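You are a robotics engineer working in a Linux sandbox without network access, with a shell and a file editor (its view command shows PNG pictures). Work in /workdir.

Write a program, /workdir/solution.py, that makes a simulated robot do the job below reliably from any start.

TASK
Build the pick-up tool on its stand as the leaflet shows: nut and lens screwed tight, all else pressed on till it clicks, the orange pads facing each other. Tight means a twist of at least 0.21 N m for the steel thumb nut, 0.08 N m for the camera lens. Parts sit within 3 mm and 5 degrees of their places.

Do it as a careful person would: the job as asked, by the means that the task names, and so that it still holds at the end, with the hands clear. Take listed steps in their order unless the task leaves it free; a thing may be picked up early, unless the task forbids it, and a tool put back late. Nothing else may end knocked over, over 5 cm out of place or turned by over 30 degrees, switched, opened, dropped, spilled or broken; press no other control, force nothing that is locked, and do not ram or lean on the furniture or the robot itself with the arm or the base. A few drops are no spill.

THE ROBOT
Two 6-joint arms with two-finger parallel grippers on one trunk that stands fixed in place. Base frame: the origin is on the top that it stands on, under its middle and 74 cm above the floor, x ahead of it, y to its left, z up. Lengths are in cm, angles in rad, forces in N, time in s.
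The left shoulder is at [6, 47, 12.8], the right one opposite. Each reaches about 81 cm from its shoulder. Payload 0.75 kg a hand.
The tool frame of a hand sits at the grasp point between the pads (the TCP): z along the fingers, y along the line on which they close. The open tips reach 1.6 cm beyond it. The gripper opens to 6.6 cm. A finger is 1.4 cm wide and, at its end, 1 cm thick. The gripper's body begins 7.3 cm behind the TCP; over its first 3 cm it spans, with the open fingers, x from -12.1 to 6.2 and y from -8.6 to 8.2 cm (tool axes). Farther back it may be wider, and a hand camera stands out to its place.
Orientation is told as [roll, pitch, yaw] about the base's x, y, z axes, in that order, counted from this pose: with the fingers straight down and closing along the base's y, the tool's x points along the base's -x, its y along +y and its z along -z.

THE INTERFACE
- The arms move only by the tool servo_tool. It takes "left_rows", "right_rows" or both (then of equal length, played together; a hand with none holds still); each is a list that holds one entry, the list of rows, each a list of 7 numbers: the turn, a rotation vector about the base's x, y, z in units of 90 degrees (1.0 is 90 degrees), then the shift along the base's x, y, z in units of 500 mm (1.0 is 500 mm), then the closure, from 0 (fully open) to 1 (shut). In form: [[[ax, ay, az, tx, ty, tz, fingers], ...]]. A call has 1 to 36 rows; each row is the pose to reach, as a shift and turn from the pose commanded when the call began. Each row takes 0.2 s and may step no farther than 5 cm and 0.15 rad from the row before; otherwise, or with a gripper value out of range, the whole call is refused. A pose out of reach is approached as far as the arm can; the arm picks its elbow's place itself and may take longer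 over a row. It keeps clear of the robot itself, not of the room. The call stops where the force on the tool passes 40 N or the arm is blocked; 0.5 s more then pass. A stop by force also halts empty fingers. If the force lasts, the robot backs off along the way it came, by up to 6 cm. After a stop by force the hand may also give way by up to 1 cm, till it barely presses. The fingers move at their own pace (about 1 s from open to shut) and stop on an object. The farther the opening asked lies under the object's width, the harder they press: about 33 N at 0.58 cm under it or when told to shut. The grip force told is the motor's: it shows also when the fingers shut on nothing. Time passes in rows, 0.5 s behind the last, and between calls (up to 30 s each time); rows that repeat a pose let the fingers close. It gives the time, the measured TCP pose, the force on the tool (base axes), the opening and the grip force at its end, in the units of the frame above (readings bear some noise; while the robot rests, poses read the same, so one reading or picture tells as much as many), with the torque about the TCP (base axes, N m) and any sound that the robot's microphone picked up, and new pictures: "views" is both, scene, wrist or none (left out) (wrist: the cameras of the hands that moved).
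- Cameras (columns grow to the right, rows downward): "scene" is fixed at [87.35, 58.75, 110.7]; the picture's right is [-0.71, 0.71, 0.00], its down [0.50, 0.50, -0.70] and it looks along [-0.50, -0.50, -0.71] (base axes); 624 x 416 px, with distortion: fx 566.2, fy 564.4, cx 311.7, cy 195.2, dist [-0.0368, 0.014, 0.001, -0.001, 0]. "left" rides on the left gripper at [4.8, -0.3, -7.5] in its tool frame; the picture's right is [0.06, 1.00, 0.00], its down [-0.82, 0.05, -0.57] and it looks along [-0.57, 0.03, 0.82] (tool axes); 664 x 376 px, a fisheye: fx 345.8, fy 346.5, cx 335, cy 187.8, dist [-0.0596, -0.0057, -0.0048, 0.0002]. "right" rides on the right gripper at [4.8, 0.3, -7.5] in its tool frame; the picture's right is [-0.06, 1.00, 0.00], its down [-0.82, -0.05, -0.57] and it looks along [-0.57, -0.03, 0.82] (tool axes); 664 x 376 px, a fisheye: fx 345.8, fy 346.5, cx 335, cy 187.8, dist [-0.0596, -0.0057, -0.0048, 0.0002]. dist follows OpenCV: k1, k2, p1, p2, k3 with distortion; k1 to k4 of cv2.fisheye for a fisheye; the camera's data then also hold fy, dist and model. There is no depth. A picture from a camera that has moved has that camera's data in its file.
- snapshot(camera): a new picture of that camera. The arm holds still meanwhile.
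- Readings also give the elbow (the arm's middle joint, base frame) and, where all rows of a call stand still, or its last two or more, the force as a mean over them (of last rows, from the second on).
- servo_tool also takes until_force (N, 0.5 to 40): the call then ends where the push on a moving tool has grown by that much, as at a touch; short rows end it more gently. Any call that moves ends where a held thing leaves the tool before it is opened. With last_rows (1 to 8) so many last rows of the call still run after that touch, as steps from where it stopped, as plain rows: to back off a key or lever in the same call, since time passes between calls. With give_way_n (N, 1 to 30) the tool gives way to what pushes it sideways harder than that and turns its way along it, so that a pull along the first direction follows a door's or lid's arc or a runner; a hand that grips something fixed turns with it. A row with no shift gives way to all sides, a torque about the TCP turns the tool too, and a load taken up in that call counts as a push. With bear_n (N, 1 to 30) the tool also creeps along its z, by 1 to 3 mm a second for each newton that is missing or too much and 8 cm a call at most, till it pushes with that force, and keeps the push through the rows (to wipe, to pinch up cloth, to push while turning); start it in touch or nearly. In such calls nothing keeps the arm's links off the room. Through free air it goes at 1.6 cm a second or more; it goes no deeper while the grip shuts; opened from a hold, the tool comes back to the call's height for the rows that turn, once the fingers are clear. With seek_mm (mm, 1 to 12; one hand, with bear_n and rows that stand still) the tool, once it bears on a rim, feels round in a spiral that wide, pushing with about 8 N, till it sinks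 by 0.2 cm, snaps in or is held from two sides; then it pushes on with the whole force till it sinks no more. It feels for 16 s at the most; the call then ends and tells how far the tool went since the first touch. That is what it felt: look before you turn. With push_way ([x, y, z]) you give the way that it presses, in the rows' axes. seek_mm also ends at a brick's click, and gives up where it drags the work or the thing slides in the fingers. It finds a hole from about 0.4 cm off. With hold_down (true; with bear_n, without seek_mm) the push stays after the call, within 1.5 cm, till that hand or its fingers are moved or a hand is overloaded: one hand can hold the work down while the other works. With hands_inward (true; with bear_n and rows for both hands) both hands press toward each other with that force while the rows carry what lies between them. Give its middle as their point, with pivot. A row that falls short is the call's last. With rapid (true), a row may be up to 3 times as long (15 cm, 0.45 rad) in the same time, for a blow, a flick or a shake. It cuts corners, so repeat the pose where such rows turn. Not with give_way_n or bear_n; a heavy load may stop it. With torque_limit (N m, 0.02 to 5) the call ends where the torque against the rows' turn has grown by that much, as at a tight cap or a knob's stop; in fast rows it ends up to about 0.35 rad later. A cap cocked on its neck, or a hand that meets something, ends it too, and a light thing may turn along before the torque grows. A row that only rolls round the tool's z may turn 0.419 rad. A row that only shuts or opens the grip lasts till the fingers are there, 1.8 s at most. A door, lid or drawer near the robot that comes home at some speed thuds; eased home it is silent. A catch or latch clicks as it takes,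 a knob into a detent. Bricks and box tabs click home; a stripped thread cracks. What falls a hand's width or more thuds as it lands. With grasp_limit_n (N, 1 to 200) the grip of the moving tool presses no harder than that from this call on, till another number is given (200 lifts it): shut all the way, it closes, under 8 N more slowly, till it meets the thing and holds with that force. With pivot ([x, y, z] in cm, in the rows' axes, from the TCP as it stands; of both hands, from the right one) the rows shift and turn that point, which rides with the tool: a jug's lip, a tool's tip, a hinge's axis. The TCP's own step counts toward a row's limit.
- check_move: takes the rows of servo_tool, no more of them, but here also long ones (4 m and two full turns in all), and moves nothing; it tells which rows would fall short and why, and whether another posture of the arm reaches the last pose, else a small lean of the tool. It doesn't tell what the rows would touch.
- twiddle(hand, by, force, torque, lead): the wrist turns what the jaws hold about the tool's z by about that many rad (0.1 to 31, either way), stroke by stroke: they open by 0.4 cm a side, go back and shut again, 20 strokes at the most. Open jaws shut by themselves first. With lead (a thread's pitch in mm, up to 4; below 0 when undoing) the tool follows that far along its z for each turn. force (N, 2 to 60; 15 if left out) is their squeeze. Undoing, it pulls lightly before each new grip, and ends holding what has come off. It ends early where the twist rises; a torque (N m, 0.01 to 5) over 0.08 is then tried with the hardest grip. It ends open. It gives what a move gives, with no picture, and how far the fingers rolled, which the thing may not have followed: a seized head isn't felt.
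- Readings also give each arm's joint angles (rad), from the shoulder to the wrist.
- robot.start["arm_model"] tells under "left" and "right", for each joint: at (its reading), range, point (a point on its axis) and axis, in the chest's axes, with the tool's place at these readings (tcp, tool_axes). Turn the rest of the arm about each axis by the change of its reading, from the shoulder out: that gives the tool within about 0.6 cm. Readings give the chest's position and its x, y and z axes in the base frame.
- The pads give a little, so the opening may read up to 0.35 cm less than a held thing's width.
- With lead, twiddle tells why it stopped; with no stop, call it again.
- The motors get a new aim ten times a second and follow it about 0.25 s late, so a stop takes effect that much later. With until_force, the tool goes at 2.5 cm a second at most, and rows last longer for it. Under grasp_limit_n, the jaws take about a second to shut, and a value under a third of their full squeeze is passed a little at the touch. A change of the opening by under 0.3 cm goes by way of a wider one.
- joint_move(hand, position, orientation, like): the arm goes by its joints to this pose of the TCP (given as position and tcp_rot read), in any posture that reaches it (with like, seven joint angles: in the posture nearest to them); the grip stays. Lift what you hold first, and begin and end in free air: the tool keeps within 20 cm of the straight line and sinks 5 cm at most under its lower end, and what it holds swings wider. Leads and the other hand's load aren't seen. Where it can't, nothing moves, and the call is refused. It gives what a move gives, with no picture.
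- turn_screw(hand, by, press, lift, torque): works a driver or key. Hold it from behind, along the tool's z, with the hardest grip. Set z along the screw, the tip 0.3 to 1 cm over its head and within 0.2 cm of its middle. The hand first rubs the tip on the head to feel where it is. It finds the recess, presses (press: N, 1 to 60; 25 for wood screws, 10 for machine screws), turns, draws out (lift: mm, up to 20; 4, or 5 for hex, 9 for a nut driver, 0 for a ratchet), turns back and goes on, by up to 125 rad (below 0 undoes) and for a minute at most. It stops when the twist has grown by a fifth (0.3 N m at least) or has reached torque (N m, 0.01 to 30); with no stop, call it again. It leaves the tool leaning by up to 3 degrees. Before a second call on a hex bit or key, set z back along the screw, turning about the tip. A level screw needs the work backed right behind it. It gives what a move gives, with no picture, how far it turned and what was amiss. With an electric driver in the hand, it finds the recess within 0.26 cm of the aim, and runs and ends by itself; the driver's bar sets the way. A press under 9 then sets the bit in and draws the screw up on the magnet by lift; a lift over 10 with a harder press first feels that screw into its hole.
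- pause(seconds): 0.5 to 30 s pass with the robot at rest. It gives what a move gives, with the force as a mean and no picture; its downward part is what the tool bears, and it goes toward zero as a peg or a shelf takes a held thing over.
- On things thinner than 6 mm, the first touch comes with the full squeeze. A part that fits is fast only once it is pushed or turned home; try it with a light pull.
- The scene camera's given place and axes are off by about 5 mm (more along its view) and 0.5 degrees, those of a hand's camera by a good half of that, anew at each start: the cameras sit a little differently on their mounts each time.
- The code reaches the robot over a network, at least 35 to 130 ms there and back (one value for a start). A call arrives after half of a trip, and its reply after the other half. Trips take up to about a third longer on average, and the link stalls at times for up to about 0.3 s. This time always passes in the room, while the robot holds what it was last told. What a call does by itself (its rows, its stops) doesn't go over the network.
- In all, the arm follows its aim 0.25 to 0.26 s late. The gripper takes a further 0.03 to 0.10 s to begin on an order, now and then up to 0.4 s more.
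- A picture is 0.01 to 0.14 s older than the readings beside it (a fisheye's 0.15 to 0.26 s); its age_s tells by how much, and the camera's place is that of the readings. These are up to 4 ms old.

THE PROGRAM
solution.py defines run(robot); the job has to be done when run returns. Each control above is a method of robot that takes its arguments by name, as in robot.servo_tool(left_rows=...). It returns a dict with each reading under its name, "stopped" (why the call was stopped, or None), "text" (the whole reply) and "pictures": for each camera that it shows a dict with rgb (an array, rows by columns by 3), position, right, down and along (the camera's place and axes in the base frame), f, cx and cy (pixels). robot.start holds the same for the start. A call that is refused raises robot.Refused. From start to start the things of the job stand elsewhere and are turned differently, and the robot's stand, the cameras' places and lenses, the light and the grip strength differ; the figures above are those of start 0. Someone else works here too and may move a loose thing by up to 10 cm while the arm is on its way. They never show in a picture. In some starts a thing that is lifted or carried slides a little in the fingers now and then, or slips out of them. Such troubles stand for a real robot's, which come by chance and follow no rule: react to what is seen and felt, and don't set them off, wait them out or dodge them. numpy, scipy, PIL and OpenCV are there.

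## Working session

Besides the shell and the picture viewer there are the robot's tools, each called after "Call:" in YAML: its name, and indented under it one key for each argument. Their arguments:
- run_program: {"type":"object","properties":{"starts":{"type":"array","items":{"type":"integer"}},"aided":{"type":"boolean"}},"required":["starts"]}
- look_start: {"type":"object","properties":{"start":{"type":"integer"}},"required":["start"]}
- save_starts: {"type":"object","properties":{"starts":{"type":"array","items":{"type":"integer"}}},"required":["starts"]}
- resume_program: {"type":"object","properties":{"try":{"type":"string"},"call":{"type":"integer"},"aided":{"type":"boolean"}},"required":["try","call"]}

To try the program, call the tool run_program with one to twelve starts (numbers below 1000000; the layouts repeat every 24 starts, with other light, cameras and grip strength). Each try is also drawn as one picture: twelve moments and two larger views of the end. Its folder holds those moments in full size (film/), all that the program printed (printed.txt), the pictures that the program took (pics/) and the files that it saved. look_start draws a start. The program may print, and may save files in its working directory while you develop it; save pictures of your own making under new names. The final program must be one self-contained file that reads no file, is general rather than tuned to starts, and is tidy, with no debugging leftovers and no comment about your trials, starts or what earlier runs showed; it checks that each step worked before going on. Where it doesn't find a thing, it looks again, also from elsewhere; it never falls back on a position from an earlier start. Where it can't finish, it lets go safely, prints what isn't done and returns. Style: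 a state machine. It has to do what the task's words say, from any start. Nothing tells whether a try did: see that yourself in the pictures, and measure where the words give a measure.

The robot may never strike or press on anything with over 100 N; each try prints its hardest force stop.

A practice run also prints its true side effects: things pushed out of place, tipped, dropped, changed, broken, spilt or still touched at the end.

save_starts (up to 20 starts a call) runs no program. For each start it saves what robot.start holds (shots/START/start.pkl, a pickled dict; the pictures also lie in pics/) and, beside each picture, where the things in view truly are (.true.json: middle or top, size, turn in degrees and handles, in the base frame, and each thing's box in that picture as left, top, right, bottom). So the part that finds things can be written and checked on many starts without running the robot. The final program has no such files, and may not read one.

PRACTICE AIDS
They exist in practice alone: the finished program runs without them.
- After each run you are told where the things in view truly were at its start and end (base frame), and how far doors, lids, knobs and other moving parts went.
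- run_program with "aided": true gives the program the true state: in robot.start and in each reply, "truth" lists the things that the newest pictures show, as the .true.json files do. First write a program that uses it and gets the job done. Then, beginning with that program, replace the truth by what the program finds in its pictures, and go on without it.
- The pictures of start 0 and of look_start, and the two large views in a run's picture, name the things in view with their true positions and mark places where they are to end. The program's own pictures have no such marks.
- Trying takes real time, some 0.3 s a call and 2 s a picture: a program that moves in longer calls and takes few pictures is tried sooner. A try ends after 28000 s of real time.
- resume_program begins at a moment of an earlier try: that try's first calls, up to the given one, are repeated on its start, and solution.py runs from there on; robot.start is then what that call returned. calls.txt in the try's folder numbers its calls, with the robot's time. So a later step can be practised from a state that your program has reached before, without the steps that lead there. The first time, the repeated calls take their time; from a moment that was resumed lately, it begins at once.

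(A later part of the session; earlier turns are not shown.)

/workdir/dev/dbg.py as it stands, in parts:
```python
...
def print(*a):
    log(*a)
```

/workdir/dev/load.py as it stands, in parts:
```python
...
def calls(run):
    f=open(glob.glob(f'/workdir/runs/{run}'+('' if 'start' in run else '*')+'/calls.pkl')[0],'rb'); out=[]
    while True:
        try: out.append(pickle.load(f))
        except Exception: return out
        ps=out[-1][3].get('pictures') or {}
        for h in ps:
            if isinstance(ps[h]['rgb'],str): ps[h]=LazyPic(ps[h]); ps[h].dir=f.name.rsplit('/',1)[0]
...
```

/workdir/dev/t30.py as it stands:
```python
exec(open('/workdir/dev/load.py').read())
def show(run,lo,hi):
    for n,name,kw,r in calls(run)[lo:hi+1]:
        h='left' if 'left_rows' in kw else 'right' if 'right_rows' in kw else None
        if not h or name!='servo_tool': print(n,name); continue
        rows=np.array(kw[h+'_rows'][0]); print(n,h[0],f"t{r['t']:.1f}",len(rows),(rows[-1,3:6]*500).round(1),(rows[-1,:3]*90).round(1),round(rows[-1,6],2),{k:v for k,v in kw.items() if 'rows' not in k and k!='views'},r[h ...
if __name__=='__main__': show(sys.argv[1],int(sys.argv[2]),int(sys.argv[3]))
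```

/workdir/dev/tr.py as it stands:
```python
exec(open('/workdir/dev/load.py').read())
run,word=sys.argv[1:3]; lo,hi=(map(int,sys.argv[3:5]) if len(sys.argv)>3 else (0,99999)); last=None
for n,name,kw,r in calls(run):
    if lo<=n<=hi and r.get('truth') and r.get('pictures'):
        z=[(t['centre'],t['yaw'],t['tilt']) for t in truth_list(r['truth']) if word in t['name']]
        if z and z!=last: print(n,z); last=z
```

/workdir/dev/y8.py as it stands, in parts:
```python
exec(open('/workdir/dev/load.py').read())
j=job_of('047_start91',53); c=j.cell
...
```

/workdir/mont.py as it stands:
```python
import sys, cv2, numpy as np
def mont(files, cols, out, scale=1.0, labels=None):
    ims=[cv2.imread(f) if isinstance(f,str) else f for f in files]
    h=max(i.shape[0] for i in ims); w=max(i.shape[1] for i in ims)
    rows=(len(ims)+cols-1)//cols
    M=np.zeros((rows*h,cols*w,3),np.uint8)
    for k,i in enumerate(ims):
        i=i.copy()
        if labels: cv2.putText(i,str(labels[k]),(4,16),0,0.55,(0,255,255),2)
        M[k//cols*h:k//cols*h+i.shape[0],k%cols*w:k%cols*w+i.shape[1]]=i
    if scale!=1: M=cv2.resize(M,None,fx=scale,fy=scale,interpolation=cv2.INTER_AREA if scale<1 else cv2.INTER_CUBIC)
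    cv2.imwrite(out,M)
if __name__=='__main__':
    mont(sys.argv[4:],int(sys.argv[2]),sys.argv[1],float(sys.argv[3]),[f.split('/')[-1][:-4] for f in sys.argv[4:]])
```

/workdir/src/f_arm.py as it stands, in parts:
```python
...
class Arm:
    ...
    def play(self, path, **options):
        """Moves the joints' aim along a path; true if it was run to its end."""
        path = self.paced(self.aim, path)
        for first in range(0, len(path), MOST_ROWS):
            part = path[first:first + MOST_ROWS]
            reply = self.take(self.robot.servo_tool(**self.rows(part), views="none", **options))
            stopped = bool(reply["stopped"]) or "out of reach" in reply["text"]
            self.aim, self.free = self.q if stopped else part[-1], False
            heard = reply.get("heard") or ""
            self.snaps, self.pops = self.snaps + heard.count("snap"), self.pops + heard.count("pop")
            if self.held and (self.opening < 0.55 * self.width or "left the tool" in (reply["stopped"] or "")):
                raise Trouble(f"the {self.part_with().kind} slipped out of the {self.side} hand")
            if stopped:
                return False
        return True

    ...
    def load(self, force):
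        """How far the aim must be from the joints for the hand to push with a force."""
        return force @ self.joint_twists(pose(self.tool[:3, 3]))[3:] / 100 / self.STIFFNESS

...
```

```bash
cd /workdir; python3 dev/tr.py 048_start160 "gripper body" 370 1189; python3 dev/tr.py 048_start160 "gripper finger" 770 1000; python3 dev/t30.py 048_start160 795 808 | cut -c1-200; grep -v " see " runs/048_start160/log.txt | cut -c1-200 | grep -v "stroke\|merit\| sink True" | sed -n '131,170p'
```

```text
383 [([11.0, -12.2, 7.1], 90.0, 0)]
1079 [([11.0, -12.1, 7.2], 91.0, 0)]
772 [([23.3, -25.1, 2.2], 65.0, 0), ([11.0, -13.6, 11.3], 90.0, 0)]
787 [([23.0, -25.4, 5.1], 66.0, 1), ([11.0, -13.6, 11.3], 90.0, 0)]
792 [([11.0, -10.4, 15.1], -90.0, 1), ([11.0, -13.6, 11.3], 90.0, 0)]
794 [([11.1, -10.9, 13.2], -91.0, 3), ([11.0, -13.6, 11.3], 90.0, 0)]
805 [([10.9, -10.8, 11.4], -91.0, 2), ([11.0, -13.6, 11.3], 90.0, 0)]
808 [([11.0, -10.7, 11.3], -91.0, 0), ([11.0, -13.6, 11.3], 90.0, 0)]
910 [([10.9, -10.7, 11.3], -90.0, 0), ([11.0, -13.6, 11.3], 90.0, 0)]
950 [([11.0, -10.7, 11.3], -89.0, 0), ([11.0, -13.6, 11.3], 90.0, 0)]
969 [([11.0, -10.7, 11.3], -88.0, 0), ([11.0, -13.6, 11.3], 90.0, 0)]
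986 [([11.0, -10.7, 11.3], -89.0, 0), ([11.0, -13.6, 11.3], 90.0, 0)]
998 [([11.0, -10.7, 11.3], -88.0, 0), ([11.0, -13.6, 11.3], 90.0, 0)]
795 r t1030.4 2 [-0.6  0.  -2. ] [-0.3  0.2  0.1] 1.0 {} [11.33, -11.04, 14.14] [-1.2 -0.9 89.7] F [-0.5, -3.4, 1.0] 1.39 3.4  
796 r t1031.3 2 [-0.4  0.9 -2. ] [-0.1  0.2  0.1] 1.0 {} [11.35, -10.97, 13.9] [-1.2 -0.8 89.8] F [1.1, -2.2, 2.3] 1.39 3.6  
797 r t1032.3 2 [-0.5  0.5 -2. ] [-0.2  0.2  0. ] 1.0 {} [11.32, -10.9, 13.77] [-1.1 -0.7 89.8] F [0.8, -1.4, 2.3] 1.39 3.9  
798 r t1033.3 2 [-0.3  0.2 -2. ] [-0.3  0.1  0. ] 1.0 {} [11.21, -10.9, 13.52] [-0.8 -0.4 89.8] F [1.2, -1.5, 1.5] 1.39 4.1  
799 r t1034.2 2 [ 0.3  0.3 -2. ] [-0.2 -0.   0.1] 1.0 {} [11.2, -10.82, 13.42] [-0.8 -0.5 89.8] F [0.1, -0.5, 2.7] 1.39 4.0  
800 r t1035.2 2 [ 0.3 -0.1 -2. ] [-0.3 -0.1  0.1] 1.0 {} [11.22, -10.81, 13.18] [-0.7 -0.1 89.9] F [-0.7, -2.0, 1.5] 1.39 3.9  
801 r t1036.2 2 [ 0.   0.1 -2. ] [-0.3  0.   0. ] 1.0 {} [11.2, -10.81, 13.01] [-0.7  0.1 89.9] F [0.1, 1.2, 2.3] 1.39 4.1  
802 r t1037.1 2 [ 0.   0.1 -2. ] [-0.3  0.   0. ] 1.0 {} [11.19, -10.78, 12.68] [-0.6  0.6 90. ] F [-0.4, -4.7, -0.6] 1.39 3.7  
803 r t1038.1 2 [ 0.   0.1 -2. ] [-0.3  0.   0. ] 1.0 {} [11.19, -10.78, 12.63] [-0.6  0.7 90. ] F [0.1, -2.2, 1.4] 1.39 3.6  
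804 r t1039.1 2 [ 0.   0.1 -2. ] [-0.3  0.   0. ] 1.0 {} [11.2, -10.84, 12.54] [-0.6  0.9 90. ] F [-0.9, -5.3, 1.2] 1.4 3.8  
805 snapshot
806 r t1041.8 1 [0. 0. 0.] [0. 0. 0.] 0.62 {} [11.23, -10.83, 12.46] [-0.7  1.  90.1] F [0.5, 1.1, 0.5] 2.5 0.0  
807 r t1044.0 8 [ 1.1 -2.3 49.1] [ 1.2 -0.7 -0.3] 0.62 {} [11.25, -11.21, 16.2] [-0.9  1.8 89.8] F [0.1, 1.5, -4.3] 2.5 0.0  
808 snapshot
[1076 1439s] RESEAT 6 vacuum block [ 16. -12.] r c7.1 w5.00 1/12>1/12
[1092 1464s]  sink False  3.5/0 3.5/0 3.5/0 3.5/0 3.4/0 3.4/0 3.4/0 3.4/0 3.4/0 xy [-0.  0.]
[1094 1469s]  reseated False
[1100 1475s] == state1094 real 2434s ring light [36. 28.] l c7.1 w5.78 1/-0>-15/-0 (8s)
[1134 1515s]  inserted None [ 0.4 -0.1  4.6  0.5  0.5 -0.1] grip 4.9
[1137 1520s] CHECK ring light PRESS sup0.62 [ 0.5  0.   3.8  0.5  0.3 -0.1] true [12.7, 0.7] z12.0 yaw128.0 tilt1
[1144 1531s]   ! pop 
[1149 1536s]  sink False  17.6/9 12.1/29 10.3/20 9.2/16 9.0/9 7.2/4 7.1/4 7.0/3 6.8/3 6.8/2 6.8/3 xy [0.3 0. ]
[1151 1538s]   ! snap 
[1152 1539s]  press 21 SNAP 10.8/3 9.9/2 6.5/5 6.4/5 xy [ 0.3 -0.4]
[1156 1545s] CHECK ring light SEARCH sup0.67 [ 0.3 -0.2 -0.1  0.8  0.6 -0.1] true [12.7, 0.6] z11.5 yaw129.0 tilt2
[1160 1545s] == state1155 real 2567s diffuser [29. -0.] l c7.0 w5.77 -1/-0>-30/-0 (5s)
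[1184 1578s]   ! snap 
[1184 1578s]  inserted None [-0.7  0.6  1.1  0.5  1.1  0.1] grip 4.2
[1187 1582s] CHECK diffuser SEARCH sup0.73 [ 0.1  0.2  0.6 -0.5  0.1  0.1] true [12.8, 0.6] z12.4 yaw-3.0 tilt2
[1187 1582s] == state1186 real 2617s PARK (0s)
[1189 1587s] Not all the mounted parts are clicked in.
[1189 1587s] END real 2621
```

```bash
cd /workdir; cat > dev/z2.py <<'E'
exec(open('/workdir/dev/load.py').read())
C=calls('048_start160')
for n in (804,805,806):
    r=C[n][3]; print(n,[k for k in r],repr(r['text'][:1500]))
import collections
cnt=collections.Counter()
for run in sorted(glob.glob('/workdir/runs/04[78]_start*')):
    for n,name,kw,r in calls(run.split('/')[-1]):
        if name!='servo_tool' and (r.get('heard') or 'snap' in r['text'].replace('snapshot','') or 'heard' in r['text']): cnt[name]+=1; print(run,n,name,r['text'][:200])
print(cnt)
E
python3 dev/z2.py 2>&1 | cut -c1-1500 | head -30
```

```text
804 ['stopped', 'text', 't', 'left_position', 'left_tcp_rot', 'left_wrist_force', 'left_torque', 'left_gripper_width', 'left_grasp_force', 'left_joint angles', 'left_elbow', 'right_position', 'right_tcp_rot', 'right_wrist_force', 'right_torque', 'right_gripper_width', 'right_grasp_force', 'right_joint angles', 'right_elbow', "right joints allow a turn about the tool's z of", 'chest position', 'chest axes', 'truth', 'pictures'] "t: 1039.1\nleft_position: [27.33, 40.37, 22.5]\nleft_tcp_rot: [-0.009, 0.021, 0.0]\nleft_wrist_force: [-1.2, 0.6, 0.7]\nleft_torque: [0.03, -0.01, -0.01]\nleft_gripper_width: 5.2\nleft_grasp_force: 0.1\nleft_joint angles: [0.288, -0.436, 0.0, 2.009, 0.014, 1.588, 0.288]\nleft_elbow: [-1.06, 49.13, 42.59]\nright_position: [11.2, -10.84, 12.54]\nright_tcp_rot: [-0.01, 0.016, 1.571]\nright_wrist_force: [-0.9, -5.3, 1.2]\nright_torque: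 [0.18, 0.03, -0.09]\nright_gripper_width: 1.4\nright_grasp_force: 3.8\nright_joint angles: [1.435, 0.084, 0.0, 1.817, -0.014, 1.257, -0.133]\nright_elbow: [7.18, -38.45, 41.89]\nright joints allow a turn about the tool's z of: [3.142, -2.793]\nchest position: [0.01, 0.0, 12.81]\nchest axes: [[1.0, 0.0, 0.0], [0.0, 1.0, 0.0], [0.0, 0.0, 1.0]]"
805 ['stopped', 'text', 'taken', 'truth', 'pictures'] 'taken'
806 ['stopped', 'text', 't', 'left_position', 'left_tcp_rot', 'left_wrist_force', 'left_mean force', 'left_torque', 'left_gripper_width', 'left_grasp_force', 'left_joint angles', 'left_elbow', 'right_position', 'right_tcp_rot', 'right_wrist_force', 'right_mean force', 'right_torque', 'right_gripper_width', 'right_grasp_force', 'right_joint angles', 'right_elbow', "right joints allow a turn about the tool's z of", 'chest position', 'chest axes', 'truth', 'pictures'] "t: 1041.8\nleft_position: [27.33, 40.37, 22.5]\nleft_tcp_rot: [-0.009, 0.021, 0.0]\nleft_wrist_force: [0.3, -0.5, 0.9]\nleft_mean force: [-0.09, 0.24, 0.36]\nleft_torque: [0.0, 0.0, -0.02]\nleft_gripper_width: 5.2\nleft_grasp_force: 0.2\nleft_joint angles: [0.288, -0.436, 0.0, 2.009, 0.014, 1.588, 0.288]\nleft_elbow: [-1.06, 49.13, 42.59]\nright_position: [11.23, -10.83, 12.46]\nright_tcp_rot: [-0.012, 0.018, 1.573]\nright_wrist_force: [0.5, 1.1, 0.5]\nright_mean force: [0.23, 1.71, 0.03]\nright_torque: [0.08, 0.05, 0.0]\nright_gripper_width: 2.5\nright_grasp_force: 0.0\nright_joint angles: [1.435, 0.087, 0.0, 1.815, -0.016, 1.257, -0.133]\nright_elbow: [7.2, -38.54, 42.45]\nright joints allow a turn about the tool's z of: [3.142, -2.793]\nchest position: [0.01, 0.0, 12.81]\nchest axes: [[1.0, 0.0, 0.0], [0.0, 1.0, 0.0], [0.0, 0.0, 1.0]]"
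Counter()
```

```bash
cd /workdir; for s in 163 154 151 148 147 162 152; do echo "== $s"; grep -v " see " runs/048_start$s/log.txt | cut -c1-190 | grep -v "stroke\|merit" | grep -B4 -A2 "Trouble" | grep -v "^--" | head -48; done
```

```text
== 163
[125 198s]  sink False  11.3/19 9.2/21 6.9/22 4.0/6 3.3/13 1.9/19 1.6/9 1.6/9 1.5/10 1.5/12 1.4/15 xy [1.2 0.9]
[131 206s]  hints fing1.38(24,-8,-0.0,t0) fing0.97(13,-40,0.5,t90) fing0.96(37,-19,0.4,t84)
[139 220s]  inspected>1.07 fing1.33(24,-8,-0.1,t0)
[154 226s] == state138 real 662s plate [12. 31.] l c7.4 w3.80 66/-0>60/-0 (28s)
[174 260s] Trouble: the plate has shifted too far in the hand.
[189 318s]   !  stopped in row 1 (left hand): the force on the tool passed its limit at 40 N (the readings are from after the stop)
[189 318s]  sink False  8.5/37 5.8/21 4.9/20 4.7/19 4.4/19 2.7/21 1.3/21 1.2/21 1.1/20 1.3/22 xy [ 1.5 -1.5]
[721 1083s] CHECK vacuum block SEARCH sup0.71 [-0.7 -0.4 -0.7  0.4  0.1  0. ] true [16.0, -2.2] z5.1 yaw90.0 tilt0
[727 1089s] == state720 real 1996s gripper body [  6. -15.] r c9.7 w5.20 -153/0>0/-0 (4s)
[753 1135s]  sink False  15.4/16 14.3/13 11.6/17 10.1/12 8.9/17 8.4/16 8.4/17 8.5/16 8.5/16 8.4/15 xy [-1.5  0.1]
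[762 1146s]  press 18  9.9/15 9.0/12 8.2/10 7.8/10 7.6/12 5.9/26 2.4/53 1.9/54 1.2/51 1.2/48 xy [4.8 0. ]
[763 1146s] Trouble: the gripper body does not go in.
[780 1169s]   ! snap 
[780 1169s]  sink True SNAP 18.9/24 16.3/18 11.8/13 11.1/10 6.9/8 6.5/11 3.6/11 3.5/6 2.4/4 2.3/4 1.9/11 xy [-1.  -0.6]
[921 1393s]   ! snap 
[921 1393s]  sink True SNAP 3.5/0 3.5/2 3.3/2 1.7/4 xy [-0.  -0.4]
[923 1397s]  reseated True
[1037 1407s] == state923 real 2515s cup [  6. -34.] r c17.8 w1.80 90/12>-150/12 (55s)
[1040 1432s] Trouble: it found no way there; nothing moved.
[1045 1438s]  hints cup1.36(6,-34,-0.1,t0)
[1049 1442s]  reset_aim
[1055 1447s]  inspected>1.07 cup1.39(6,-34,-0.1,t0) cup1.10(6,-34,2.0,t179)
[1095 1447s] == state1054 real 2568s cup [  6. -34.] r c17.0 w1.80 90/12>-150/12 (29s)
[1102 1469s]   !  right hand out of reach, approached as far as the arm can: row 4 (row 4: the arm would meet the robot's body; short by 0.5 cm and 0.0 rad) | stops so far: 2, th
[1102 1469s] Trouble: the hand did not get down to the cup.
[1107 1475s]  hints cup1.36(6,-34,-0.1,t0)
[1115 1482s]  inspected>1.07 cup1.38(6,-34,-0.1,t0) cup1.10(6,-34,2.0,t178)
== 154
[300 475s] CHECK nut SEARCH sup0.47 [-0.  -0.1  0.1 -0.5 -0.5 -0. ] true [12.7, 4.0] z6.7 yaw-40.0 tilt0
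[304 475s] == state299 real 970s blue coupling [20.  6.] l c7.7 w1.39 16/12>16/12 (3s)
[331 510s]  sink False  20.3/18 18.3/14 15.7/2 15.1/0 13.4/5 9.9/4 9.2/4 8.8/8 8.7/9 8.6/13 8.5/17 8.6/17 8.6/19 xy [-1.2 -1.5]
[340 520s]  press 18  10.1/19 10.0/19 10.1/20 9.7/20 8.1/25 7.1/27 5.4/32 4.7/34 -5.3/72 -5.4/67 xy [-6.7  0.5]
[341 520s] Trouble: the blue coupling does not go in.
[352 536s]  sink True  9.7/34 7.5/23 6.6/13 3.1/15 0.7/17 -1.5/22 xy [-1.   1.9]
[358 542s]  hints blue1.16(21,6,0.7,t90)
[481 670s]  inspected>1.07 blue1.34(30,-24,-0.1,t0)
[485 670s] == state480 real 1274s blue coupling [ 30. -24.] r c7.4 w1.39 -45/12>31/12 (4s)
[508 705s]  sink False  18.2/86 15.0/48 11.6/21 10.5/14 9.9/16 9.9/13 9.8/13 9.8/13 9.8/11 xy [1.  0.5]
[515 714s]  press 18  11.3/11 11.3/11 11.1/11 10.9/9 8.5/13 0.6/70 -5.3/84 -5.2/71 xy [-6.4 -3.1]
[516 714s] Trouble: the blue coupling does not go in.
[527 730s]  sink True  9.9/11 7.8/5 6.3/8 2.2/25 0.6/29 -1.5/32 xy [-2.8 -1.6]
[533 738s]  hints blue1.29(31,-25,0.7,t90)
[590 802s]  inspected>1.07 blue1.34(30,-22,-0.1,t0)
[594 802s] == state589 real 1488s blue coupling [ 30. -22.] r c7.4 w1.39 60/12>30/12 (3s)
[620 837s]  sink False  22.0/7 20.2/4 18.6/6 16.0/6 15.1/9 13.5/5 10.3/3 10.3/2 10.2/1 10.1/3 10.0/10 10.1/11 xy [-0.7  0.9]
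[629 847s]  press 18  11.6/11 11.5/10 11.4/13 11.1/15 8.5/18 6.5/27 5.2/30 2.8/40 -0.1/40 -0.1/34 xy [-3.2 -1. ]
[630 847s] Trouble: the blue coupling does not go in.
[635 853s] Trouble: the blue coupling has shifted too far in the hand.
[649 872s]  sink False  15.6/7 15.7/8 14.9/12 15.4/13 15.4/13 15.7/17 15.8/16 15.8/16 16.2/17 xy [0.7 1.5]
[694 887s]  hints blue1.27(30,-22,0.0,t0)
[942 1188s]  hints lens1.22(30,2,-0.2,t3)
[950 1197s]  inspected>1.07 lens1.26(30,2,0.0,t3)
[954 1197s] == state949 real 2083s lens [30.  2.] l c6.3 w3.87 45/1>-15/0 (3s)
[966 1215s]   !  stopped in row 8 (left hand): the held thing left the tool
[966 1215s] Trouble: the lens slipped out of the left hand.
[972 1222s]  hints lens1.25(25,8,3.8,t179) lens0.94(23,-1,3.4,t179)
[980 1231s]  inspected>1.07 lens1.15(25,8,3.9,t179)
[1199 1505s]  sink True SNAP 3.5/0 3.4/1 2.1/3 xy [ 0.3 -0. ]
[1201 1508s]  reseated True
[1219 1515s] == state1201 real 2546s cup [ -1. -29.] r c12.7 w1.80 -0/12>-149/12 (18s)
[1226 1531s]   !  right hand out of reach, approached as far as the arm can: row 9 (row 9: the arm would meet the robot's body; short by 0.4 cm and 0.0 rad)
[1226 1531s] Trouble: the hand did not get down to the cup.
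[1231 1538s]  hints cup1.35(-1,-29,-0.1,t0)
[1239 1544s]  inspected>1.07 cup1.35(-1,-29,-0.1,t0) cup1.09(-1,-29,2.1,t178)
== 151
[273 440s]   !  stopped in row 14 (right hand): the torque grew by the amount asked
[282 454s]   !  stopped in row 14 (right hand): the torque grew by the amount asked
[286 458s] CHECK nut SEARCH sup0.56 [ 0.2  0.1  0.   0.1  0.2 -0. ] true [12.7, -6.0] z6.7 yaw-35.0 tilt0
[295 458s] == state285 real 922s blue coupling [  7. -35.] r c8.9 w1.39 73/12>0/12 (6s)
[308 478s] Trouble: the blue coupling has shifted too far in the hand.
[321 497s]  sink True  10.8/11 9.2/3 6.9/6 5.0/20 3.1/12 1.3/13 0.9/18 -1.0/33 xy [-0.9 -3.1]
[327 504s]  hints blue1.32(7,-36,-0.0,t1)
[335 511s]  inspected>1.07 blue1.27(7,-36,-0.0,t1)
[349 511s] == state334 real 1010s blue coupling [  7. -36.] r c13.3 w1.39 75/25>-14/24 (10s)
[351 515s]   !  right hand out of reach, approached as far as the arm can: row 4 (row 4: the arm would meet the robot's body; short by 0.9 cm and 0.07 rad)
[351 515s] Trouble: the right arm stopped on its way.
[356 521s]  hints blue1.32(7,-36,-0.0,t0)
[364 527s]  inspected>1.07 blue1.27(7,-36,-0.0,t0)
[686 926s]   ! snap 
[688 930s]  reseated True
[734 938s] == state688 real 1709s cup [ 28. -24.] r c19.0 w1.82 13/0>-179/0 (54s)
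[760 989s]  sink True  20.0/28 17.9/13 15.1/10 13.8/13 11.7/8 8.4/16 7.2/15 5.0/7 3.9/4 1.2/5 -0.1/6 xy [-0.6 -0.1]
[761 989s] Trouble: the cup does not go in.
[777 1009s]  sink True  17.7/8 15.5/5 11.8/9 11.2/6 8.8/9 6.6/10 5.6/7 4.8/14 0.2/14 xy [-0.8 -1.2]
[778 1009s]  inserted None [ 1.8  0.3  0.5 -5.2  3.2  0.2] grip 3.8
== 148
[659 972s]  sink True SNAP 16.5/29 14.7/19 11.0/15 9.7/13 8.1/7 6.3/7 5.0/9 xy [0.5 0.7]
[663 977s] CHECK cup SEARCH sup0.68 [ 0.4  0.8 -2.9  0.6  2.7 -0.3] true [16.1, -10.7] z10.5 yaw158.0 tilt0
[803 977s] == state662 real 1825s finger [  4. -32.] r c23.3 w1.38 63/12>89/12 (48s)
[830 1031s]  sink True  21.5/38 19.5/18 17.6/5 14.8/6 14.4/4 11.7/8 9.9/7 7.5/11 7.2/11 4.1/16 3.6/11 -0.1/10 xy [-0.5 -0.9]
[831 1031s] Trouble: the finger does not go in.
[850 1054s]  sink True  21.0/35 18.5/8 16.5/6 14.0/10 12.4/10 10.6/8 8.3/13 7.5/10 5.6/6 3.4/3 2.0/5 0.1/4 xy [ 0.1 -0.4]
[851 1054s] Trouble: the finger does not go in.
[873 1080s]  sink False  19.9/18 17.3/17 14.7/9 13.0/5 9.5/9 9.0/10 8.2/6 4.2/8 3.4/11 2.3/9 2.1/9 2.0/8 1.9/9 1.9/8 1.9/9 xy [-0.6  0.7]
[874 1080s]  inserted None [ 1.8  0.8  1.1 -0.9 -0.8  0.5] grip 4.9
== 147
[370 572s]  sink False  14.4/16 12.7/10 11.5/6 9.2/7 5.7/11 5.6/12 5.6/10 5.6/8 5.5/7 5.6/5 xy [-0.   0.5]
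[378 582s]  press 21  9.6/5 9.6/3 9.5/2 9.5/2 9.5/2 9.4/4 9.4/7 9.4/9 9.6/7 xy [0.7 0.2]
[382 587s] CHECK red coupling SEARCH sup0.56 [ 0.   0.7  0.2  0.5 -0.1  0.2] true [9.0, -3.5] z5.1 yaw171.0 tilt2
[388 593s] == state381 real 1266s vacuum block [25.  4.] r c6.5 w1.80 162/0>90/0 (6s)
[395 610s] Trouble: the hand did not get down to the vacuum block.
[400 617s]  reset_aim
[402 619s]  hints vacu1.35(25,4,-0.2,t1)
== 162
[99 193s]  sink True  2.5/7 0.7/7 -0.2/6 xy [ 0.3 -0.5]
[100 193s]  inserted None [ 0.5  0.7  0.3 -0.2 -0.2  0. ] grip 33.1
[103 198s] CHECK plate SEARCH sup0.72 [ 0.   0.5 -0.1  0.   0.3  0.1] true [12.7, -6.0] z4.3 yaw-90.0 tilt0
[109 204s] == state102 real 668s nut [22. -8.] r c7.7 w2.75 -15/0>0/0 (10s)
[112 209s] Trouble: the nut is not where it was.
[117 216s]  hints nut1.30(20,-13,-0.0,t1)
[127 232s]  inspected>1.07 nut1.30(20,-13,0.0,t0)
[632 993s]  sink True SNAP 15.1/31 12.0/27 11.5/13 7.4/17 6.3/2 6.2/6 5.2/7 xy [0.6 0.3]
[636 998s] CHECK cup SEARCH sup0.59 [-0.4  0.  -0.7  0.  -0.2  0. ] true [16.0, -10.6] z10.5 yaw-107.0 tilt0
[642 998s] == state635 real 1801s cup [  2. -33.] r c8.7 w1.82 90/0>45/0 (5s)
[649 1013s]   !  right hand out of reach, approached as far as the arm can: row 2 (row 2: the arm would meet the robot's body; short by 0.5 cm and 0.0 rad)
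[649 1013s] Trouble: the hand did not get down to the cup.
[654 1021s]  hints cup1.32(2,-33,-0.1,t0)
[662 1028s]  inspected>1.07 cup1.34(2,-33,-0.2,t0) cup0.98(2,-33,2.0,t178)
== 152
[555 878s]  sink True SNAP 3.5/0 3.5/0 3.4/5 xy [ 0.  -0.5]
[557 882s]  reseated True
[575 889s] == state557 real 1768s cup [ 33. -12.] r c11.5 w1.82 167/0>-180/0 (20s)
[600 933s]  sink True  17.2/9 16.5/9 14.0/9 12.1/1 10.0/4 6.8/14 6.1/5 3.5/13 3.0/7 -0.3/9 xy [-0.  -0.9]
[601 933s] Trouble: the cup does not go in.
[619 956s]  sink True  18.7/22 17.0/12 14.4/10 13.1/7 10.0/8 8.9/5 7.5/6 4.8/5 1.5/9 1.4/4 -2.1/8 xy [-0.5 -0.6]
[620 956s]  inserted None [-0.4 -0.7 -3.7  0.1 -0.1  0.3] grip 4.2
```

```bash
cd /workdir; cat dev/rp.py dev/w3.py; sed -n '/^\[304 /,/^\[358 /p' runs/048_start154/log.txt | cut -c1-200;  python3 dev/tr.py 048_start154 "blue" 300 740; python3 dev/tr.py 048_start154 "plate" 100 740
```

```text
# replay: runs the real Job code from a saved state on the recorded replies
if 'Job' not in globals(): exec(open('/workdir/dev/load.py').read())
cv2.setNumThreads(1)
class Done(BaseException): pass
class Rep:
    class Refused(Exception): pass
    def __init__(s,C,n,end): s.C={c[0]:c for c in C}; s.n=n; s.end=end; s.truth=None; s.start=C[0][3]
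    def __getattr__(s,name):
        def call(**kw):
            n=s.n+1
            if name=='check_move':
                if n in s.C and s.C[n][1]==name: s.n=n; return s.C[n][3]
                return {'text':'every row is in reach'}
            while n<=s.end and (n not in s.C or s.C[n][1]=='check_move'): n+=1
            if n>s.end or s.C[n][1]!=name: raise Done(f'{n} {name} vs {s.C.get(n,(0,0))[1]}')
            s.n=n; r=s.C[n][3]
            if name=='snapshot': s.rgb=r['pictures'][kw['camera']]['rgb']; s.truth=r.get('truth')
            return r
        return call
_look=Arm.look
def look(a):
    v=_look(a); v.rgb=a.robot.rgb; v.n=a.robot.n; return v
Arm.look=look
def states(run): return sorted(int(f.split('state')[-1][:-4]) for f in glob.glob(f'/workdir/runs/{run}/state*.pkl'))
def play(run,end,C=None,frm=None):
    n=max(k for k in states(run) if k<(frm or end)); j=job_of(run,n); R=Rep(C or calls(run),n,end)
    while R.C.get(R.n+1,(0,0))[1] in('snapshot','check_move'): R.n+=1
    for o in j.cell.arms+[j.cell]: o.robot=R
    j.cell.allowed=lambda *a:True
    try: j.run(State.CHOOSE)
    except Done as e: j.why=str(e)
    return j,R
exec(open('/workdir/dev/rp.py').read())
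run=sys.argv[1]; ns=[int(a) for a in sys.argv[2:]]; ims=[];names=[]
_obs=World.observe
def obs(s,a,loose=()):
    pre={t:a.sight(t)[0] for t in s.things}; off=a.offsets+a.wobble
    sh=_obs(s,a,loose); v=sh.view
    print(v.n,' '.join(f'{t.kind[:4]}:{t.support*100:.0f}' for t in s.things if t.support),'doff',((a.offsets+a.wobble-off)/DEG).round(2))
    if v.n in ns:
        items=[(t.shape,a.sight(t)[0],(0,255,0) if t.holder else (0,0,255)) for t in sorted(s.things,key=lambda t:t.holder is None) if t.support]
        im=draw(v,items,zoom=3); H,W=im.shape[:2]; ims.append(im[H//2-330:H//2+470,W//2-330:W//2+330]); names.append(v.n)
    return sh
World.observe=obs
j,R=play(run,max(ns),frm=min(ns)); print(j.why)
mont(ims,3,'/workdir/v/m.png',.8,names)
[304 475s] == state299 real 970s blue coupling [20.  6.] l c7.7 w1.39 16/12>16/12 (3s)
[307 480s]  see red :75 diff:86 blue:62 ring:67 fing:69 plat:82 
[307 480s]  merit blue coupling 1.25
[310 484s]  see diff:87 blue:61 ring:60 plat:85 
[310 484s]  merit blue coupling 1.23
[314 491s]  see diff:84 blue:64 ring:61 plat:75 SLID [-6.78  1.    0.27] [  4.96 -12.56  -0.  ]
[317 494s]  see nut:65 blue:70 rest:51 plat:58 
[319 498s]  see nut:79 blue:70 rest:52 plat:63 
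[331 510s]  sink False  20.3/18 18.3/14 15.7/2 15.1/0 13.4/5 9.9/4 9.2/4 8.8/8 8.7/9 8.6/13 8.5/17 8.6/17 8.6/19 xy [-1.2 -1.5]
[340 520s]  press 18  10.1/19 10.0/19 10.1/20 9.7/20 8.1/25 7.1/27 5.4/32 4.7/34 -5.3/72 -5.4/67 xy [-6.7  0.5]
[341 520s]  see nut:63 blue:42 rest:58 plat:53 SLID [9.64 0.6  1.67] [ 1.51 -2.4   0.  ]
[341 520s] Trouble: the blue coupling does not go in.
[346 528s]  see blue:50 ring:56 lens:77 plat:85 SLID [0.57 1.62 0.39] [ 1.95  1.89 -0.  ]
[352 536s]  sink True  9.7/34 7.5/23 6.6/13 3.1/15 0.7/17 -1.5/22 xy [-1.   1.9]
[358 542s]  see diff:70 ring:62 lens:53 stan:68 plat:74 
300 [([20.6, 5.6, 1.3], -129.0, 0)]
314 [([20.6, 5.9, 3.8], -129.0, 1)]
317 [([8.7, 3.0, 11.0], -128.0, 14)]
319 [([8.5, 3.1, 8.6], -129.0, 14)]
341 [([7.8, 3.2, 6.8], -140.0, 36)]
346 [([21.5, 5.6, 5.6], -139.0, 32)]
358 [([20.5, 5.6, 0.7], -71.0, 91)]
406 [([20.4, 5.2, 3.2], -73.0, 90)]
409 [([18.0, -29.8, 4.7], 64.0, 96)]
422 [([17.3, -29.8, 0.7], 62.0, 91)]
454 [([18.7, -30.8, 3.7], 59.0, 90)]
457 [([30.1, -24.4, 3.7], 163.0, 4)]
473 [([30.1, -24.2, 1.3], 164.0, 0)]
495 [([29.8, -24.5, 4.1], 164.0, 0)]
498 [([8.2, 3.8, 9.9], -120.0, 3)]
500 [([9.1, 3.1, 8.2], -121.0, 3)]
516 [([7.9, 2.7, 6.4], -111.0, 61)]
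521 [([30.6, -24.6, 5.7], 167.0, 48)]
533 [([29.9, -24.3, 0.7], -135.0, 91)]
563 [([29.6, -24.6, 3.5], -134.0, 91)]
566 [([30.0, -22.7, 4.2], 152.0, 4)]
582 [([30.1, -22.4, 1.3], 151.0, 0)]
604 [([30.0, -22.5, 4.1], 151.0, 0)]
607 [([8.6, 3.4, 10.1], 121.0, 15)]
609 [([8.6, 3.0, 8.6], 121.0, 14)]
630 [([8.1, 2.9, 7.1], 125.0, 22)]
635 [([9.0, 3.4, 11.1], 124.0, 26)]
640 [([29.9, -22.8, 4.5], 154.0, 3)]
694 [([30.1, -22.3, 1.3], 156.0, 0)]
718 [([29.8, -22.4, 4.1], 156.0, 1)]
721 [([8.6, 3.7, 9.8], -94.0, 1)]
723 [([9.1, 3.3, 8.3], -94.0, 3)]
102 [([5.8, 24.0, 1.2], -70.0, 0)]
112 [([5.6, 24.5, 3.8], -70.0, 1)]
115 [([12.8, 3.3, 11.4], -91.0, 0)]
117 [([12.8, 4.1, 10.4], -90.0, 2)]
129 [([12.7, 4.1, 5.6], -90.0, 1)]
132 [([12.7, 4.1, 5.5], -90.0, 0)]
```

```bash
cd /workdir; cat src/g_measure.py src/i_world.py; sed -n '/^\[485 /,/^\[516 /p;/^\[594 /,/^\[640 /p;/^\[70[0-9] /,/^\[74[0-9] /p' runs/048_start154/log.txt | cut -c1-170 | grep -v merit
```

```text
# ----------------------------------------------------------------------------------------
# Measuring with a hand's camera
# ----------------------------------------------------------------------------------------


def model_doubt(shape, seen_at):
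    """What a fit may be off by however many edge points agree."""
    middle = pose((shape.low + shape.high) / 2)
    ray = inverse(seen_at @ middle)[:3, 3]
    distance, ray = np.linalg.norm(ray), unit(ray)
    pixel = distance / 346
    share = (0.3 * pixel + 0.008) / (shape.high - shape.low).max()
    shifts = np.eye(3) * (0.25 * pixel + 0.005) ** 2 + np.outer(ray, ray) * (distance * share) ** 2
    return adjoint(middle) @ block_diag(np.eye(3) * (1.5 * share) ** 2, shifts) @ adjoint(middle).T


def in_view(view, shape, seen_at):
    """The share of a shape's bounding box that the picture shows."""
    grid = np.stack(np.meshgrid(*np.linspace(shape.low, shape.high, 4).T), -1).reshape(-1, 3)
    return sample(view.clear, view.lens.project(apply(seen_at, grid)), cv2.INTER_NEAREST).mean()


def hiders_of(arm, thing, others):
    return [(other.shape, arm.sight(other)[0]) for other in others if other is not thing]


def try_fit(arm, view, thing, others=(), extra_doubt=0, change=None):
    guess, jacobians = arm.sight(thing)
    doubt = arm.belief.doubt(jacobians) + model_doubt(thing.shape, guess) + extra_doubt
    by_twist = pixel_jacobian(arm.lens, guess, np.array([(thing.shape.low + thing.shape.high) / 2]))[0]
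    reach = 3 * np.sqrt(np.linalg.eigvalsh(by_twist @ doubt @ by_twist.T)[-1]) * (change is None or thing.kind == "plate")
    start = None if change is None else inverse(arm.mount) @ change @ thing.at
    return Fit(view, thing.shape, guess, doubt, min(reach, 45) * (reach > 4), hiders_of(arm, thing, others),
               thing.holder is None and thing.base is None, start, (arm.tool @ arm.mount @ guess)[2, :3])


def take_in(arm, thing, fit):
    guess, jacobians = arm.sight(thing)
    soften = np.linalg.inv(np.eye(6) + fit.information @ model_doubt(thing.shape, guess))
    pull = fit.information @ twist_between(guess, fit.seen_at) + fit.pull
    arm.belief.learn(jacobians, soften @ fit.information, soften @ pull)


FINGER_EDGES = np.array([[(0.91, 0, 1.5), (-0.09, 0, 1.5)], [(-0.09, 0, 1.5), (-0.86, 0, -3.0)],
                         [(1.75, 1.08, -2.0), (0.91, 0.06, 1.5)]])


def sight_fingers(arm, view):
    """Finds how the camera sits on the hand from the outline of the open fingers; true if it matched."""
    ends = np.vstack([FINGER_EDGES + (0, arm.opening / 2, 0), (FINGER_EDGES + (0, arm.opening / 2, 0))[:, ::-1] * (1, -1, 1)])
    share = np.linspace(0.12, 0.88, 14)[:, None, None]
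    points = (ends[:, 0] + share * (ends[:, 1] - ends[:, 0])).reshape(-1, 3)
    along = np.tile(ends[:, 1] - ends[:, 0], (len(share), 1))
    dark = cv2.GaussianBlur(np.minimum(view.image.mean(2), 105), (0, 0), 0.6)
    seen_at = guess = inverse(arm.mount)
    jacobians = {arm: np.hstack([np.zeros((6, 12)), -adjoint(arm.mount)])}
    prior = np.linalg.inv(4 * arm.belief.doubt(jacobians))
    for reach in (24, 16, 10, 6, 4, 2, 2):
        pixels = arm.lens.project(apply(seen_at, points))
        normals = unit(arm.lens.project(apply(seen_at, points + 0.01 * along)) - pixels)[:, ::-1] * (1, -1)
        offsets = np.arange(-reach, reach + 0.1, 0.25)
        at = pixels[:, None] + normals[:, None] * offsets[:, None]
        step = sample(dark, at - 0.7 * normals[:, None]) - sample(dark, at + 0.7 * normals[:, None])
        miss, sharp = offsets[step.argmax(1)], step.max(1) > 7
        jacobian = np.einsum("nk,nkj->nj", normals, pixel_jacobian(arm.lens, seen_at, points))
        scaled = jacobian.T * sharp / (1 + (miss / (0.4 * reach)) ** 2)
        information = scaled @ jacobian
        seen_at = moved(seen_at, np.linalg.solve(information + prior, scaled @ miss + prior @ twist_between(seen_at, guess)))
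    if np.mean(sharp & (np.abs(miss) < 0.8)) < 0.8:
        return False
    information = np.linalg.solve(np.eye(6) + information @ spread(0.6, 0.04), information)
    arm.belief.learn(jacobians, information, information @ twist_between(guess, seen_at))
    return True


GOOD_FIT, HELD_FIT = 0.45, 0.33


def resting_doubt(at, tilt, yaw, shift, height):
    """The covariance of a thing's pose from its standard deviations about and along the base's axes."""
    carry = adjoint(pose((0, 0, 0), at[:3, :3].T))
    return carry @ spread([tilt, tilt, yaw], [shift, shift, height]) @ carry.T


def looseness(thing):
    """How far a thing may have slid in the jaws, or been nudged where it stands."""
    if thing.holder is None:
        return resting_doubt(thing.at, *((4, 2, 0.15, 0.25) if thing.base else (0.3, 4, 0.3, 0.03)))
    carry = adjoint(inverse(thing.at))
    return carry @ spread([1, 7, 2], [0.35, 0.04, 0.35]) @ carry.T


def slips(thing, found):
    """The ways in which a held part may have moved in the jaws; of the plate, only if it is not found where it was."""
    if thing.kind == "plate":
        ways = () if found else product((-0.6, 0, 0.6, 1.2), range(-24, 25, 12), range(-24, 25, 8))
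    else:
        ways = product(spaced(-1.6, 1.2, 0.4), (0, -8, 8), [0])
    return [pose(Z * slide, turn((0, pitch * DEG, spin * DEG))) for slide, pitch, spin in ways]


def track(arm, view, thing, others, loose=None):
    """Refines the belief on a thing that should be in view; gives the share of its edges that were found."""
    good, margin = (HELD_FIT, 0.02) if thing.holder else (GOOD_FIT, 0.04)
    view = view.between_jaws() if thing.holder and thing.kind != "plate" else view
    fit = try_fit(arm, view, thing, others)
    if loose is not None:
        wide = try_fit(arm, view, thing, others, loose)
        changes = slips(thing, max(fit.support, wide.support) > good + 0.05) if thing.holder else []
        loose = loose * (3 if changes else 1)
        wide = max([wide] + [try_fit(arm, view, thing, others, loose, change) for change in changes], key=lambda one: one.support)
        if wide.support > max(fit.support, good) + margin:
            arm.belief.evolve(thing, np.ones(6), loose)
            fit = wide
    if fit.support > good and fit.count > 8:
        take_in(arm, thing, fit)
    return fit.support
# ----------------------------------------------------------------------------------------
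# What stands where
# ----------------------------------------------------------------------------------------

STOCK = {kind: 1 for kind in [*HANDLING, "stand", "rest"]} | {"cup": 2, "finger": 2}


class Shot(namedtuple("Shot", "arm q view")):
    """A view, and the joint readings at which it was taken."""

    def camera(self):
        return self.arm.tool_at(self.q) @ self.arm.mount


class Surroundings:
    """Where the bench should show and does not, something is taken to stand like a board that leans away."""

    CELLS = np.dstack(np.meshgrid(np.arange(-40.0, 90), np.arange(-80.0, 80), 0.0))
    SLOPE, TOP = 1.8, 28.0

    def __init__(self, shots=(), things=(), arm_bases=()):
        seen, bench = np.zeros((2, *self.CELLS.shape[:2]), bool)
        for shot in shots:
            view = shot.view
            pixels = view.lens.project(apply(inverse(shot.camera()), self.CELLS))
            plain = np.linalg.norm(tint(cv2.GaussianBlur(view.image, (0, 0), 1.5)) * (0.35, 1, 1), axis=2) < 0.13
            plain = sample(plain * view.clear, pixels, cv2.INTER_NEAREST)
            bench |= cv2.morphologyEx(plain, cv2.MORPH_OPEN, np.ones((3, 3))) > 0
            seen |= cv2.erode(sample(view.clear, pixels, cv2.INTER_NEAREST), np.ones((5, 5))) > 0
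        bench |= self.covered(things, 1.2)
        nearest = tuple(distance_transform_edt(~(seen | bench), return_distances=False, return_indices=True))
        hidden = cv2.morphologyEx((seen & ~bench)[nearest].astype(np.uint8), cv2.MORPH_OPEN, np.ones((7, 7))) > 0
        board = hidden & ~self.covered(arm_bases, 4)
        self.inland, self.beside = self.distances(hidden), self.distances(board)
        self.before = cv2.erode(self.distances(board, (30, 1)), np.ones((13, 1)))

    def covered(self, things, margin):
        cells = np.zeros(self.CELLS.shape[:2], bool)
        for shape, at in (thing.footprint() for thing in things):
            cells |= shape.distance(apply(inverse(at), self.CELLS.reshape(-1, 3))).reshape(cells.shape) < margin
        return cells

    @staticmethod
    def distances(area, pitch=1):
        """How far each cell is from an area; below zero inside it."""
        signed = distance_transform_edt(~area, pitch) - distance_transform_edt(area, pitch) if area.any() else 99.0 + area
        return signed.astype(np.float32)

    def value(self, field, points):
        return sample(field, points[..., :2] - self.CELLS[0, 0, :2])

    def inland_at(self, points):
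        return self.value(self.inland, points)

    def room(self, points):
        over = np.maximum(self.value(self.before, points) + points[:, 2] / self.SLOPE, points[:, 2] - self.TOP)
        return np.maximum(self.value(self.beside, points), over).min()


class World:
    def __init__(self, robot):
        self.robot, self.belief = robot, Belief()
        self.arms = [Arm(robot, side, self.belief) for side in ("left", "right")]
        self.fixtures = [Thing("pole", flat(0, 0))] + [Thing("arm base", flat(*arm.shoulder[:2])) for arm in self.arms]
        self.things, self.surroundings = [], Surroundings()

    def all_of(self, kind):
        return [thing for thing in self.things if thing.kind == kind]

    def missing(self):
        return [kind for kind, count in STOCK.items() if len(self.all_of(kind)) < count]

    def add(self, kind, at, doubt):
        thing = Thing(kind, at)
        self.things.append(thing)
        self.belief.reset(thing, doubt)
        return thing

    def drop(self, thing):
        self.things.remove(thing)
        self.belief.forget(thing)

    def discover(self, arm, view):
        """Notes each upright thing that a view shows, as one seen before or as a new one."""
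        scan = Scan(view, arm.tool @ arm.mount, self.surroundings)
        sightings = distinct(scan.guesses(STOCK, SURE, calibrated=False), SURE)
        for merit, kind, at in sorted(sightings, key=lambda s: (not self.all_of(s[1]), STOCK[s[1]], -s[0])):
            seen_at = inverse(scan.camera) @ at
            fits = [(*self.compare(arm, thing, seen_at), thing) for thing in self.all_of(kind)]
            surprise, start, thing = min(fits, key=lambda entry: entry[0], default=(np.inf, seen_at, None))
            if surprise > 20:
                at, start = arm.tool @ arm.mount @ seen_at, seen_at
                eye = (arm.tool @ arm.mount)[:3, 3]
                foot = eye + (at[:3, 3] - eye) * eye[2] / (eye[2] - at[2, 3])
                thing = self.add(kind, flat(*foot[:2], 0, yaw_of(at)), spread([0.1, 0.1, 20], [4, 4, 0.02 + 0.4 * (kind == "finger")]))
            guess, jacobians = arm.sight(thing)
            fit = Fit(view, thing.shape, guess, self.belief.doubt(jacobians) + model_doubt(thing.shape, guess), on_table=True, start=start)
            thing.evidence += merit - 1.05
            if fit.support > GOOD_FIT - 0.1:
                take_in(arm, thing, fit)

    def compare(self, arm, thing, seen_at):
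        """How surprising it would be that a sighting is of this thing, and the sighting turned as the thing is."""
        guess, jacobians = arm.sight(thing)
        angle = yaw_of(inverse(seen_at) @ guess)
        seen_at = seen_at @ flat(0, 0, 0, angle - wrap(angle, 2 * np.pi / symmetry(thing.kind)))
        miss = twist_between(guess, seen_at)
        ray = inverse(guess)[:3, 3]
        doubt = self.belief.doubt(jacobians) + spread(12, 0.15) + block_diag(np.zeros((3, 3)), np.outer(ray, ray) * 0.03 ** 2)
        return miss @ np.linalg.solve(doubt, miss), seen_at

    def prune(self):
        """Keeps the things that were seen well, and of each kind no more than there are."""
        kept = []
        for thing in sorted(self.things, key=lambda thing: -thing.evidence):
            if (thing.evidence < 0.25 or sum(other.kind == thing.kind for other in kept) >= STOCK[thing.kind]
                    or any(overlap(thing.shape, thing.at, other.shape, other.at) for other in kept + self.fixtures)):
                self.drop(thing)
            else:
                kept.append(thing)

    def scan(self, shot, but=None):
        """A scan of a picture in which the known things are accounted for."""
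        arm, q, view = shot
        scan = Scan(view, shot.camera(), self.surroundings)
        for thing in self.things + self.fixtures:
            if thing is not but and thing.holder in (None, arm):
                scan.explain(thing.shape, arm.tool_at(q) @ thing.at if thing.holder else thing.at)
        return scan

    def obstacles(self, *but, more=()):
        standing = [thing for thing in self.things if thing.holder is None and thing not in but]
        return Obstacles([*self.fixtures, *standing, *more], self.surroundings)

    def vacant(self, kind, at):
        """Whether a thing of this kind is missing, and no other stands in this place."""
        return kind in self.missing() and not any(overlap(SHAPES[kind], at, other.shape, other.at)
                                                  for other in self.things + self.fixtures if other.holder is None)

    def observe(self, arm, loose=()):
        """Takes a picture and refines the belief on the things near by, first on those that show the most edges."""
        view = arm.look()
        for thing in self.things:
            thing.support = 0.0
        seen = {thing: arm.sight(thing)[0] for thing in self.things if thing.holder in (None, arm)}
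        seen = {thing: at for thing, at in seen.items()
                if in_view(view, thing.shape, at) > (0.05 if thing.holder or thing.kind == "plate" else 0.3)}

        def neighbours(thing):
            if thing.holder:
                hull = apply(seen[thing], thing.shape.hull)
                return [other for other, at in seen.items() if other.shape.distance(apply(inverse(at), hull)).min() < 0.5]
            return [other for other in seen if other.holder or gap(other, thing) < 6]

        def rank(thing):
            outline = Outline(view, thing.shape, seen[thing], hiders_of(arm, thing, neighbours(thing)))
            return thing.holder is None, -outline.weight.sum()

        for thing in sorted((thing for thing, at in seen.items() if np.linalg.norm(at[:3, 3]) < 36), key=rank):
            thing.support = track(arm, view, thing, neighbours(thing), looseness(thing) if thing.holder or thing in loose else None)
        return Shot(arm, arm.q, view)

    def merit(self, shot, thing):
        """How well a picture bears out that a thing stands where it is believed to."""
        return self.scan(shot, thing).weigh(thing.shape, thing.at, resting_doubt(thing.at, 0.5, 1, 0.08, 0.08))[0]
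[485 670s] == state480 real 1274s blue coupling [ 30. -24.] r c7.4 w1.39 -45/12>31/12 (4s)
[488 680s]  see cup:68 blue:55 
[491 684s]  see cup:65 blue:58 
[495 689s]  see cup:67 blue:53 
[498 694s]  see diff:64 fing:70 rest:51 stan:24 plat:55 blue:61 
[500 697s]  see nut:54 fing:69 plat:54 blue:63 SLID [-7.22 -0.26  0.13] [-10.47  -9.96  -0.  ]
[508 705s]  sink False  18.2/86 15.0/48 11.6/21 10.5/14 9.9/16 9.9/13 9.8/13 9.8/13 9.8/11 xy [1.  0.5]
[515 714s]  press 18  11.3/11 11.3/11 11.1/11 10.9/9 8.5/13 0.6/70 -5.3/84 -5.2/71 xy [-6.4 -3.1]
[516 714s]  see nut:48 fing:75 plat:56 blue:15 
[594 802s] == state589 real 1488s blue coupling [ 30. -22.] r c7.4 w1.39 60/12>30/12 (3s)
[597 809s]  see lens:49 cup:69 grip:53 fing:48 vacu:80 rest:60 blue:58 
[600 813s]  see cup:69 vacu:66 blue:68 
[604 818s]  see cup:60 fing:57 vacu:64 rest:69 blue:65 SLID [-6.85 -0.43 -1.67] [12.82 -8.11 -0.  ]
[607 823s]  see nut:35 fing:63 rest:49 plat:58 blue:61 
[609 826s]  see nut:42 fing:66 rest:44 plat:54 blue:62 
[620 837s]  sink False  22.0/7 20.2/4 18.6/6 16.0/6 15.1/9 13.5/5 10.3/3 10.3/2 10.2/1 10.1/3 10.0/10 10.1/11 xy [-0.7  0.9]
[629 847s]  press 18  11.6/11 11.5/10 11.4/13 11.1/15 8.5/18 6.5/27 5.2/30 2.8/40 -0.1/40 -0.1/34 xy [-3.2 -1. ]
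[630 847s]  see nut:51 fing:77 rest:56 plat:59 blue:37 SLID [6.77 0.11 1.24] [-3.    1.97  0.  ]
[630 847s] Trouble: the blue coupling does not go in.
[635 853s]  see nut:42 fing:70 rest:45 plat:65 blue:72 SLID [ -1.9    0.05 -10.88] [ 20.99 -12.68  -0.  ]
[635 853s] Trouble: the blue coupling has shifted too far in the hand.
[640 861s]  see cup:63 vacu:62 rest:50 blue:49 
[700 896s]  see lens:48 cup:73 grip:53 fing:76 vacu:81 
[704 901s]  see ring:52 cup:71 fing:50 vacu:64 plat:57 
[704 901s]  inspected>1.15 blue1.32(30,-22,-0.0,t0)
[708 901s] == state703 real 1638s blue coupling [ 30. -22.] r c7.4 w1.39 -75/12>30/12 (4s)
[711 908s]  see cup:69 vacu:68 rest:56 blue:49 
[714 912s]  see cup:68 vacu:65 rest:61 blue:56 
[718 918s]  see cup:68 vacu:65 rest:59 blue:49 
[721 925s]  see diff:61 fing:69 rest:52 stan:45 plat:52 blue:58 
[723 928s]  see nut:46 fing:69 plat:53 blue:58 
[739 944s]   ! snap 
[739 944s]  sink True SNAP 20.9/23 16.9/18 14.5/19 13.8/9 11.4/14 11.2/11 9.2/10 8.9/11 8.7/10 8.2/10 7.2/11 6.0/10 5.6/10 5.5/10 5.2/12 4.9/12 2.0/12 xy [0.8 0.9]
[739 944s]  inserted None [ 0.7 -1.   0.5 -1.4 -0.9 -0.1] grip 24.8
[742 948s]  see nut:61 diff:69 fing:69 rest:53 plat:54 blue:58 
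```

```bash
cd /workdir; python3 dev/w3.py 048_start154 314 317 319 | tail -5
```

```text
310 diff:87 blue:61 ring:60 plat:85 doff [-0.04  0.03  0.01  0.03 -0.06 -0.03]
314 diff:84 blue:64 ring:61 plat:75 doff [-0.02  0.02  0.01  0.04 -0.07 -0.06]
317 nut:65 blue:70 rest:51 plat:58 doff [ 0.01 -0.02  0.01 -0.01 -0.01 -0.02]
319 nut:79 blue:70 rest:52 plat:63 doff [ 0.01  0.04 -0.01  0.    0.04 -0.08]
320 servo_tool vs servo_tool
```

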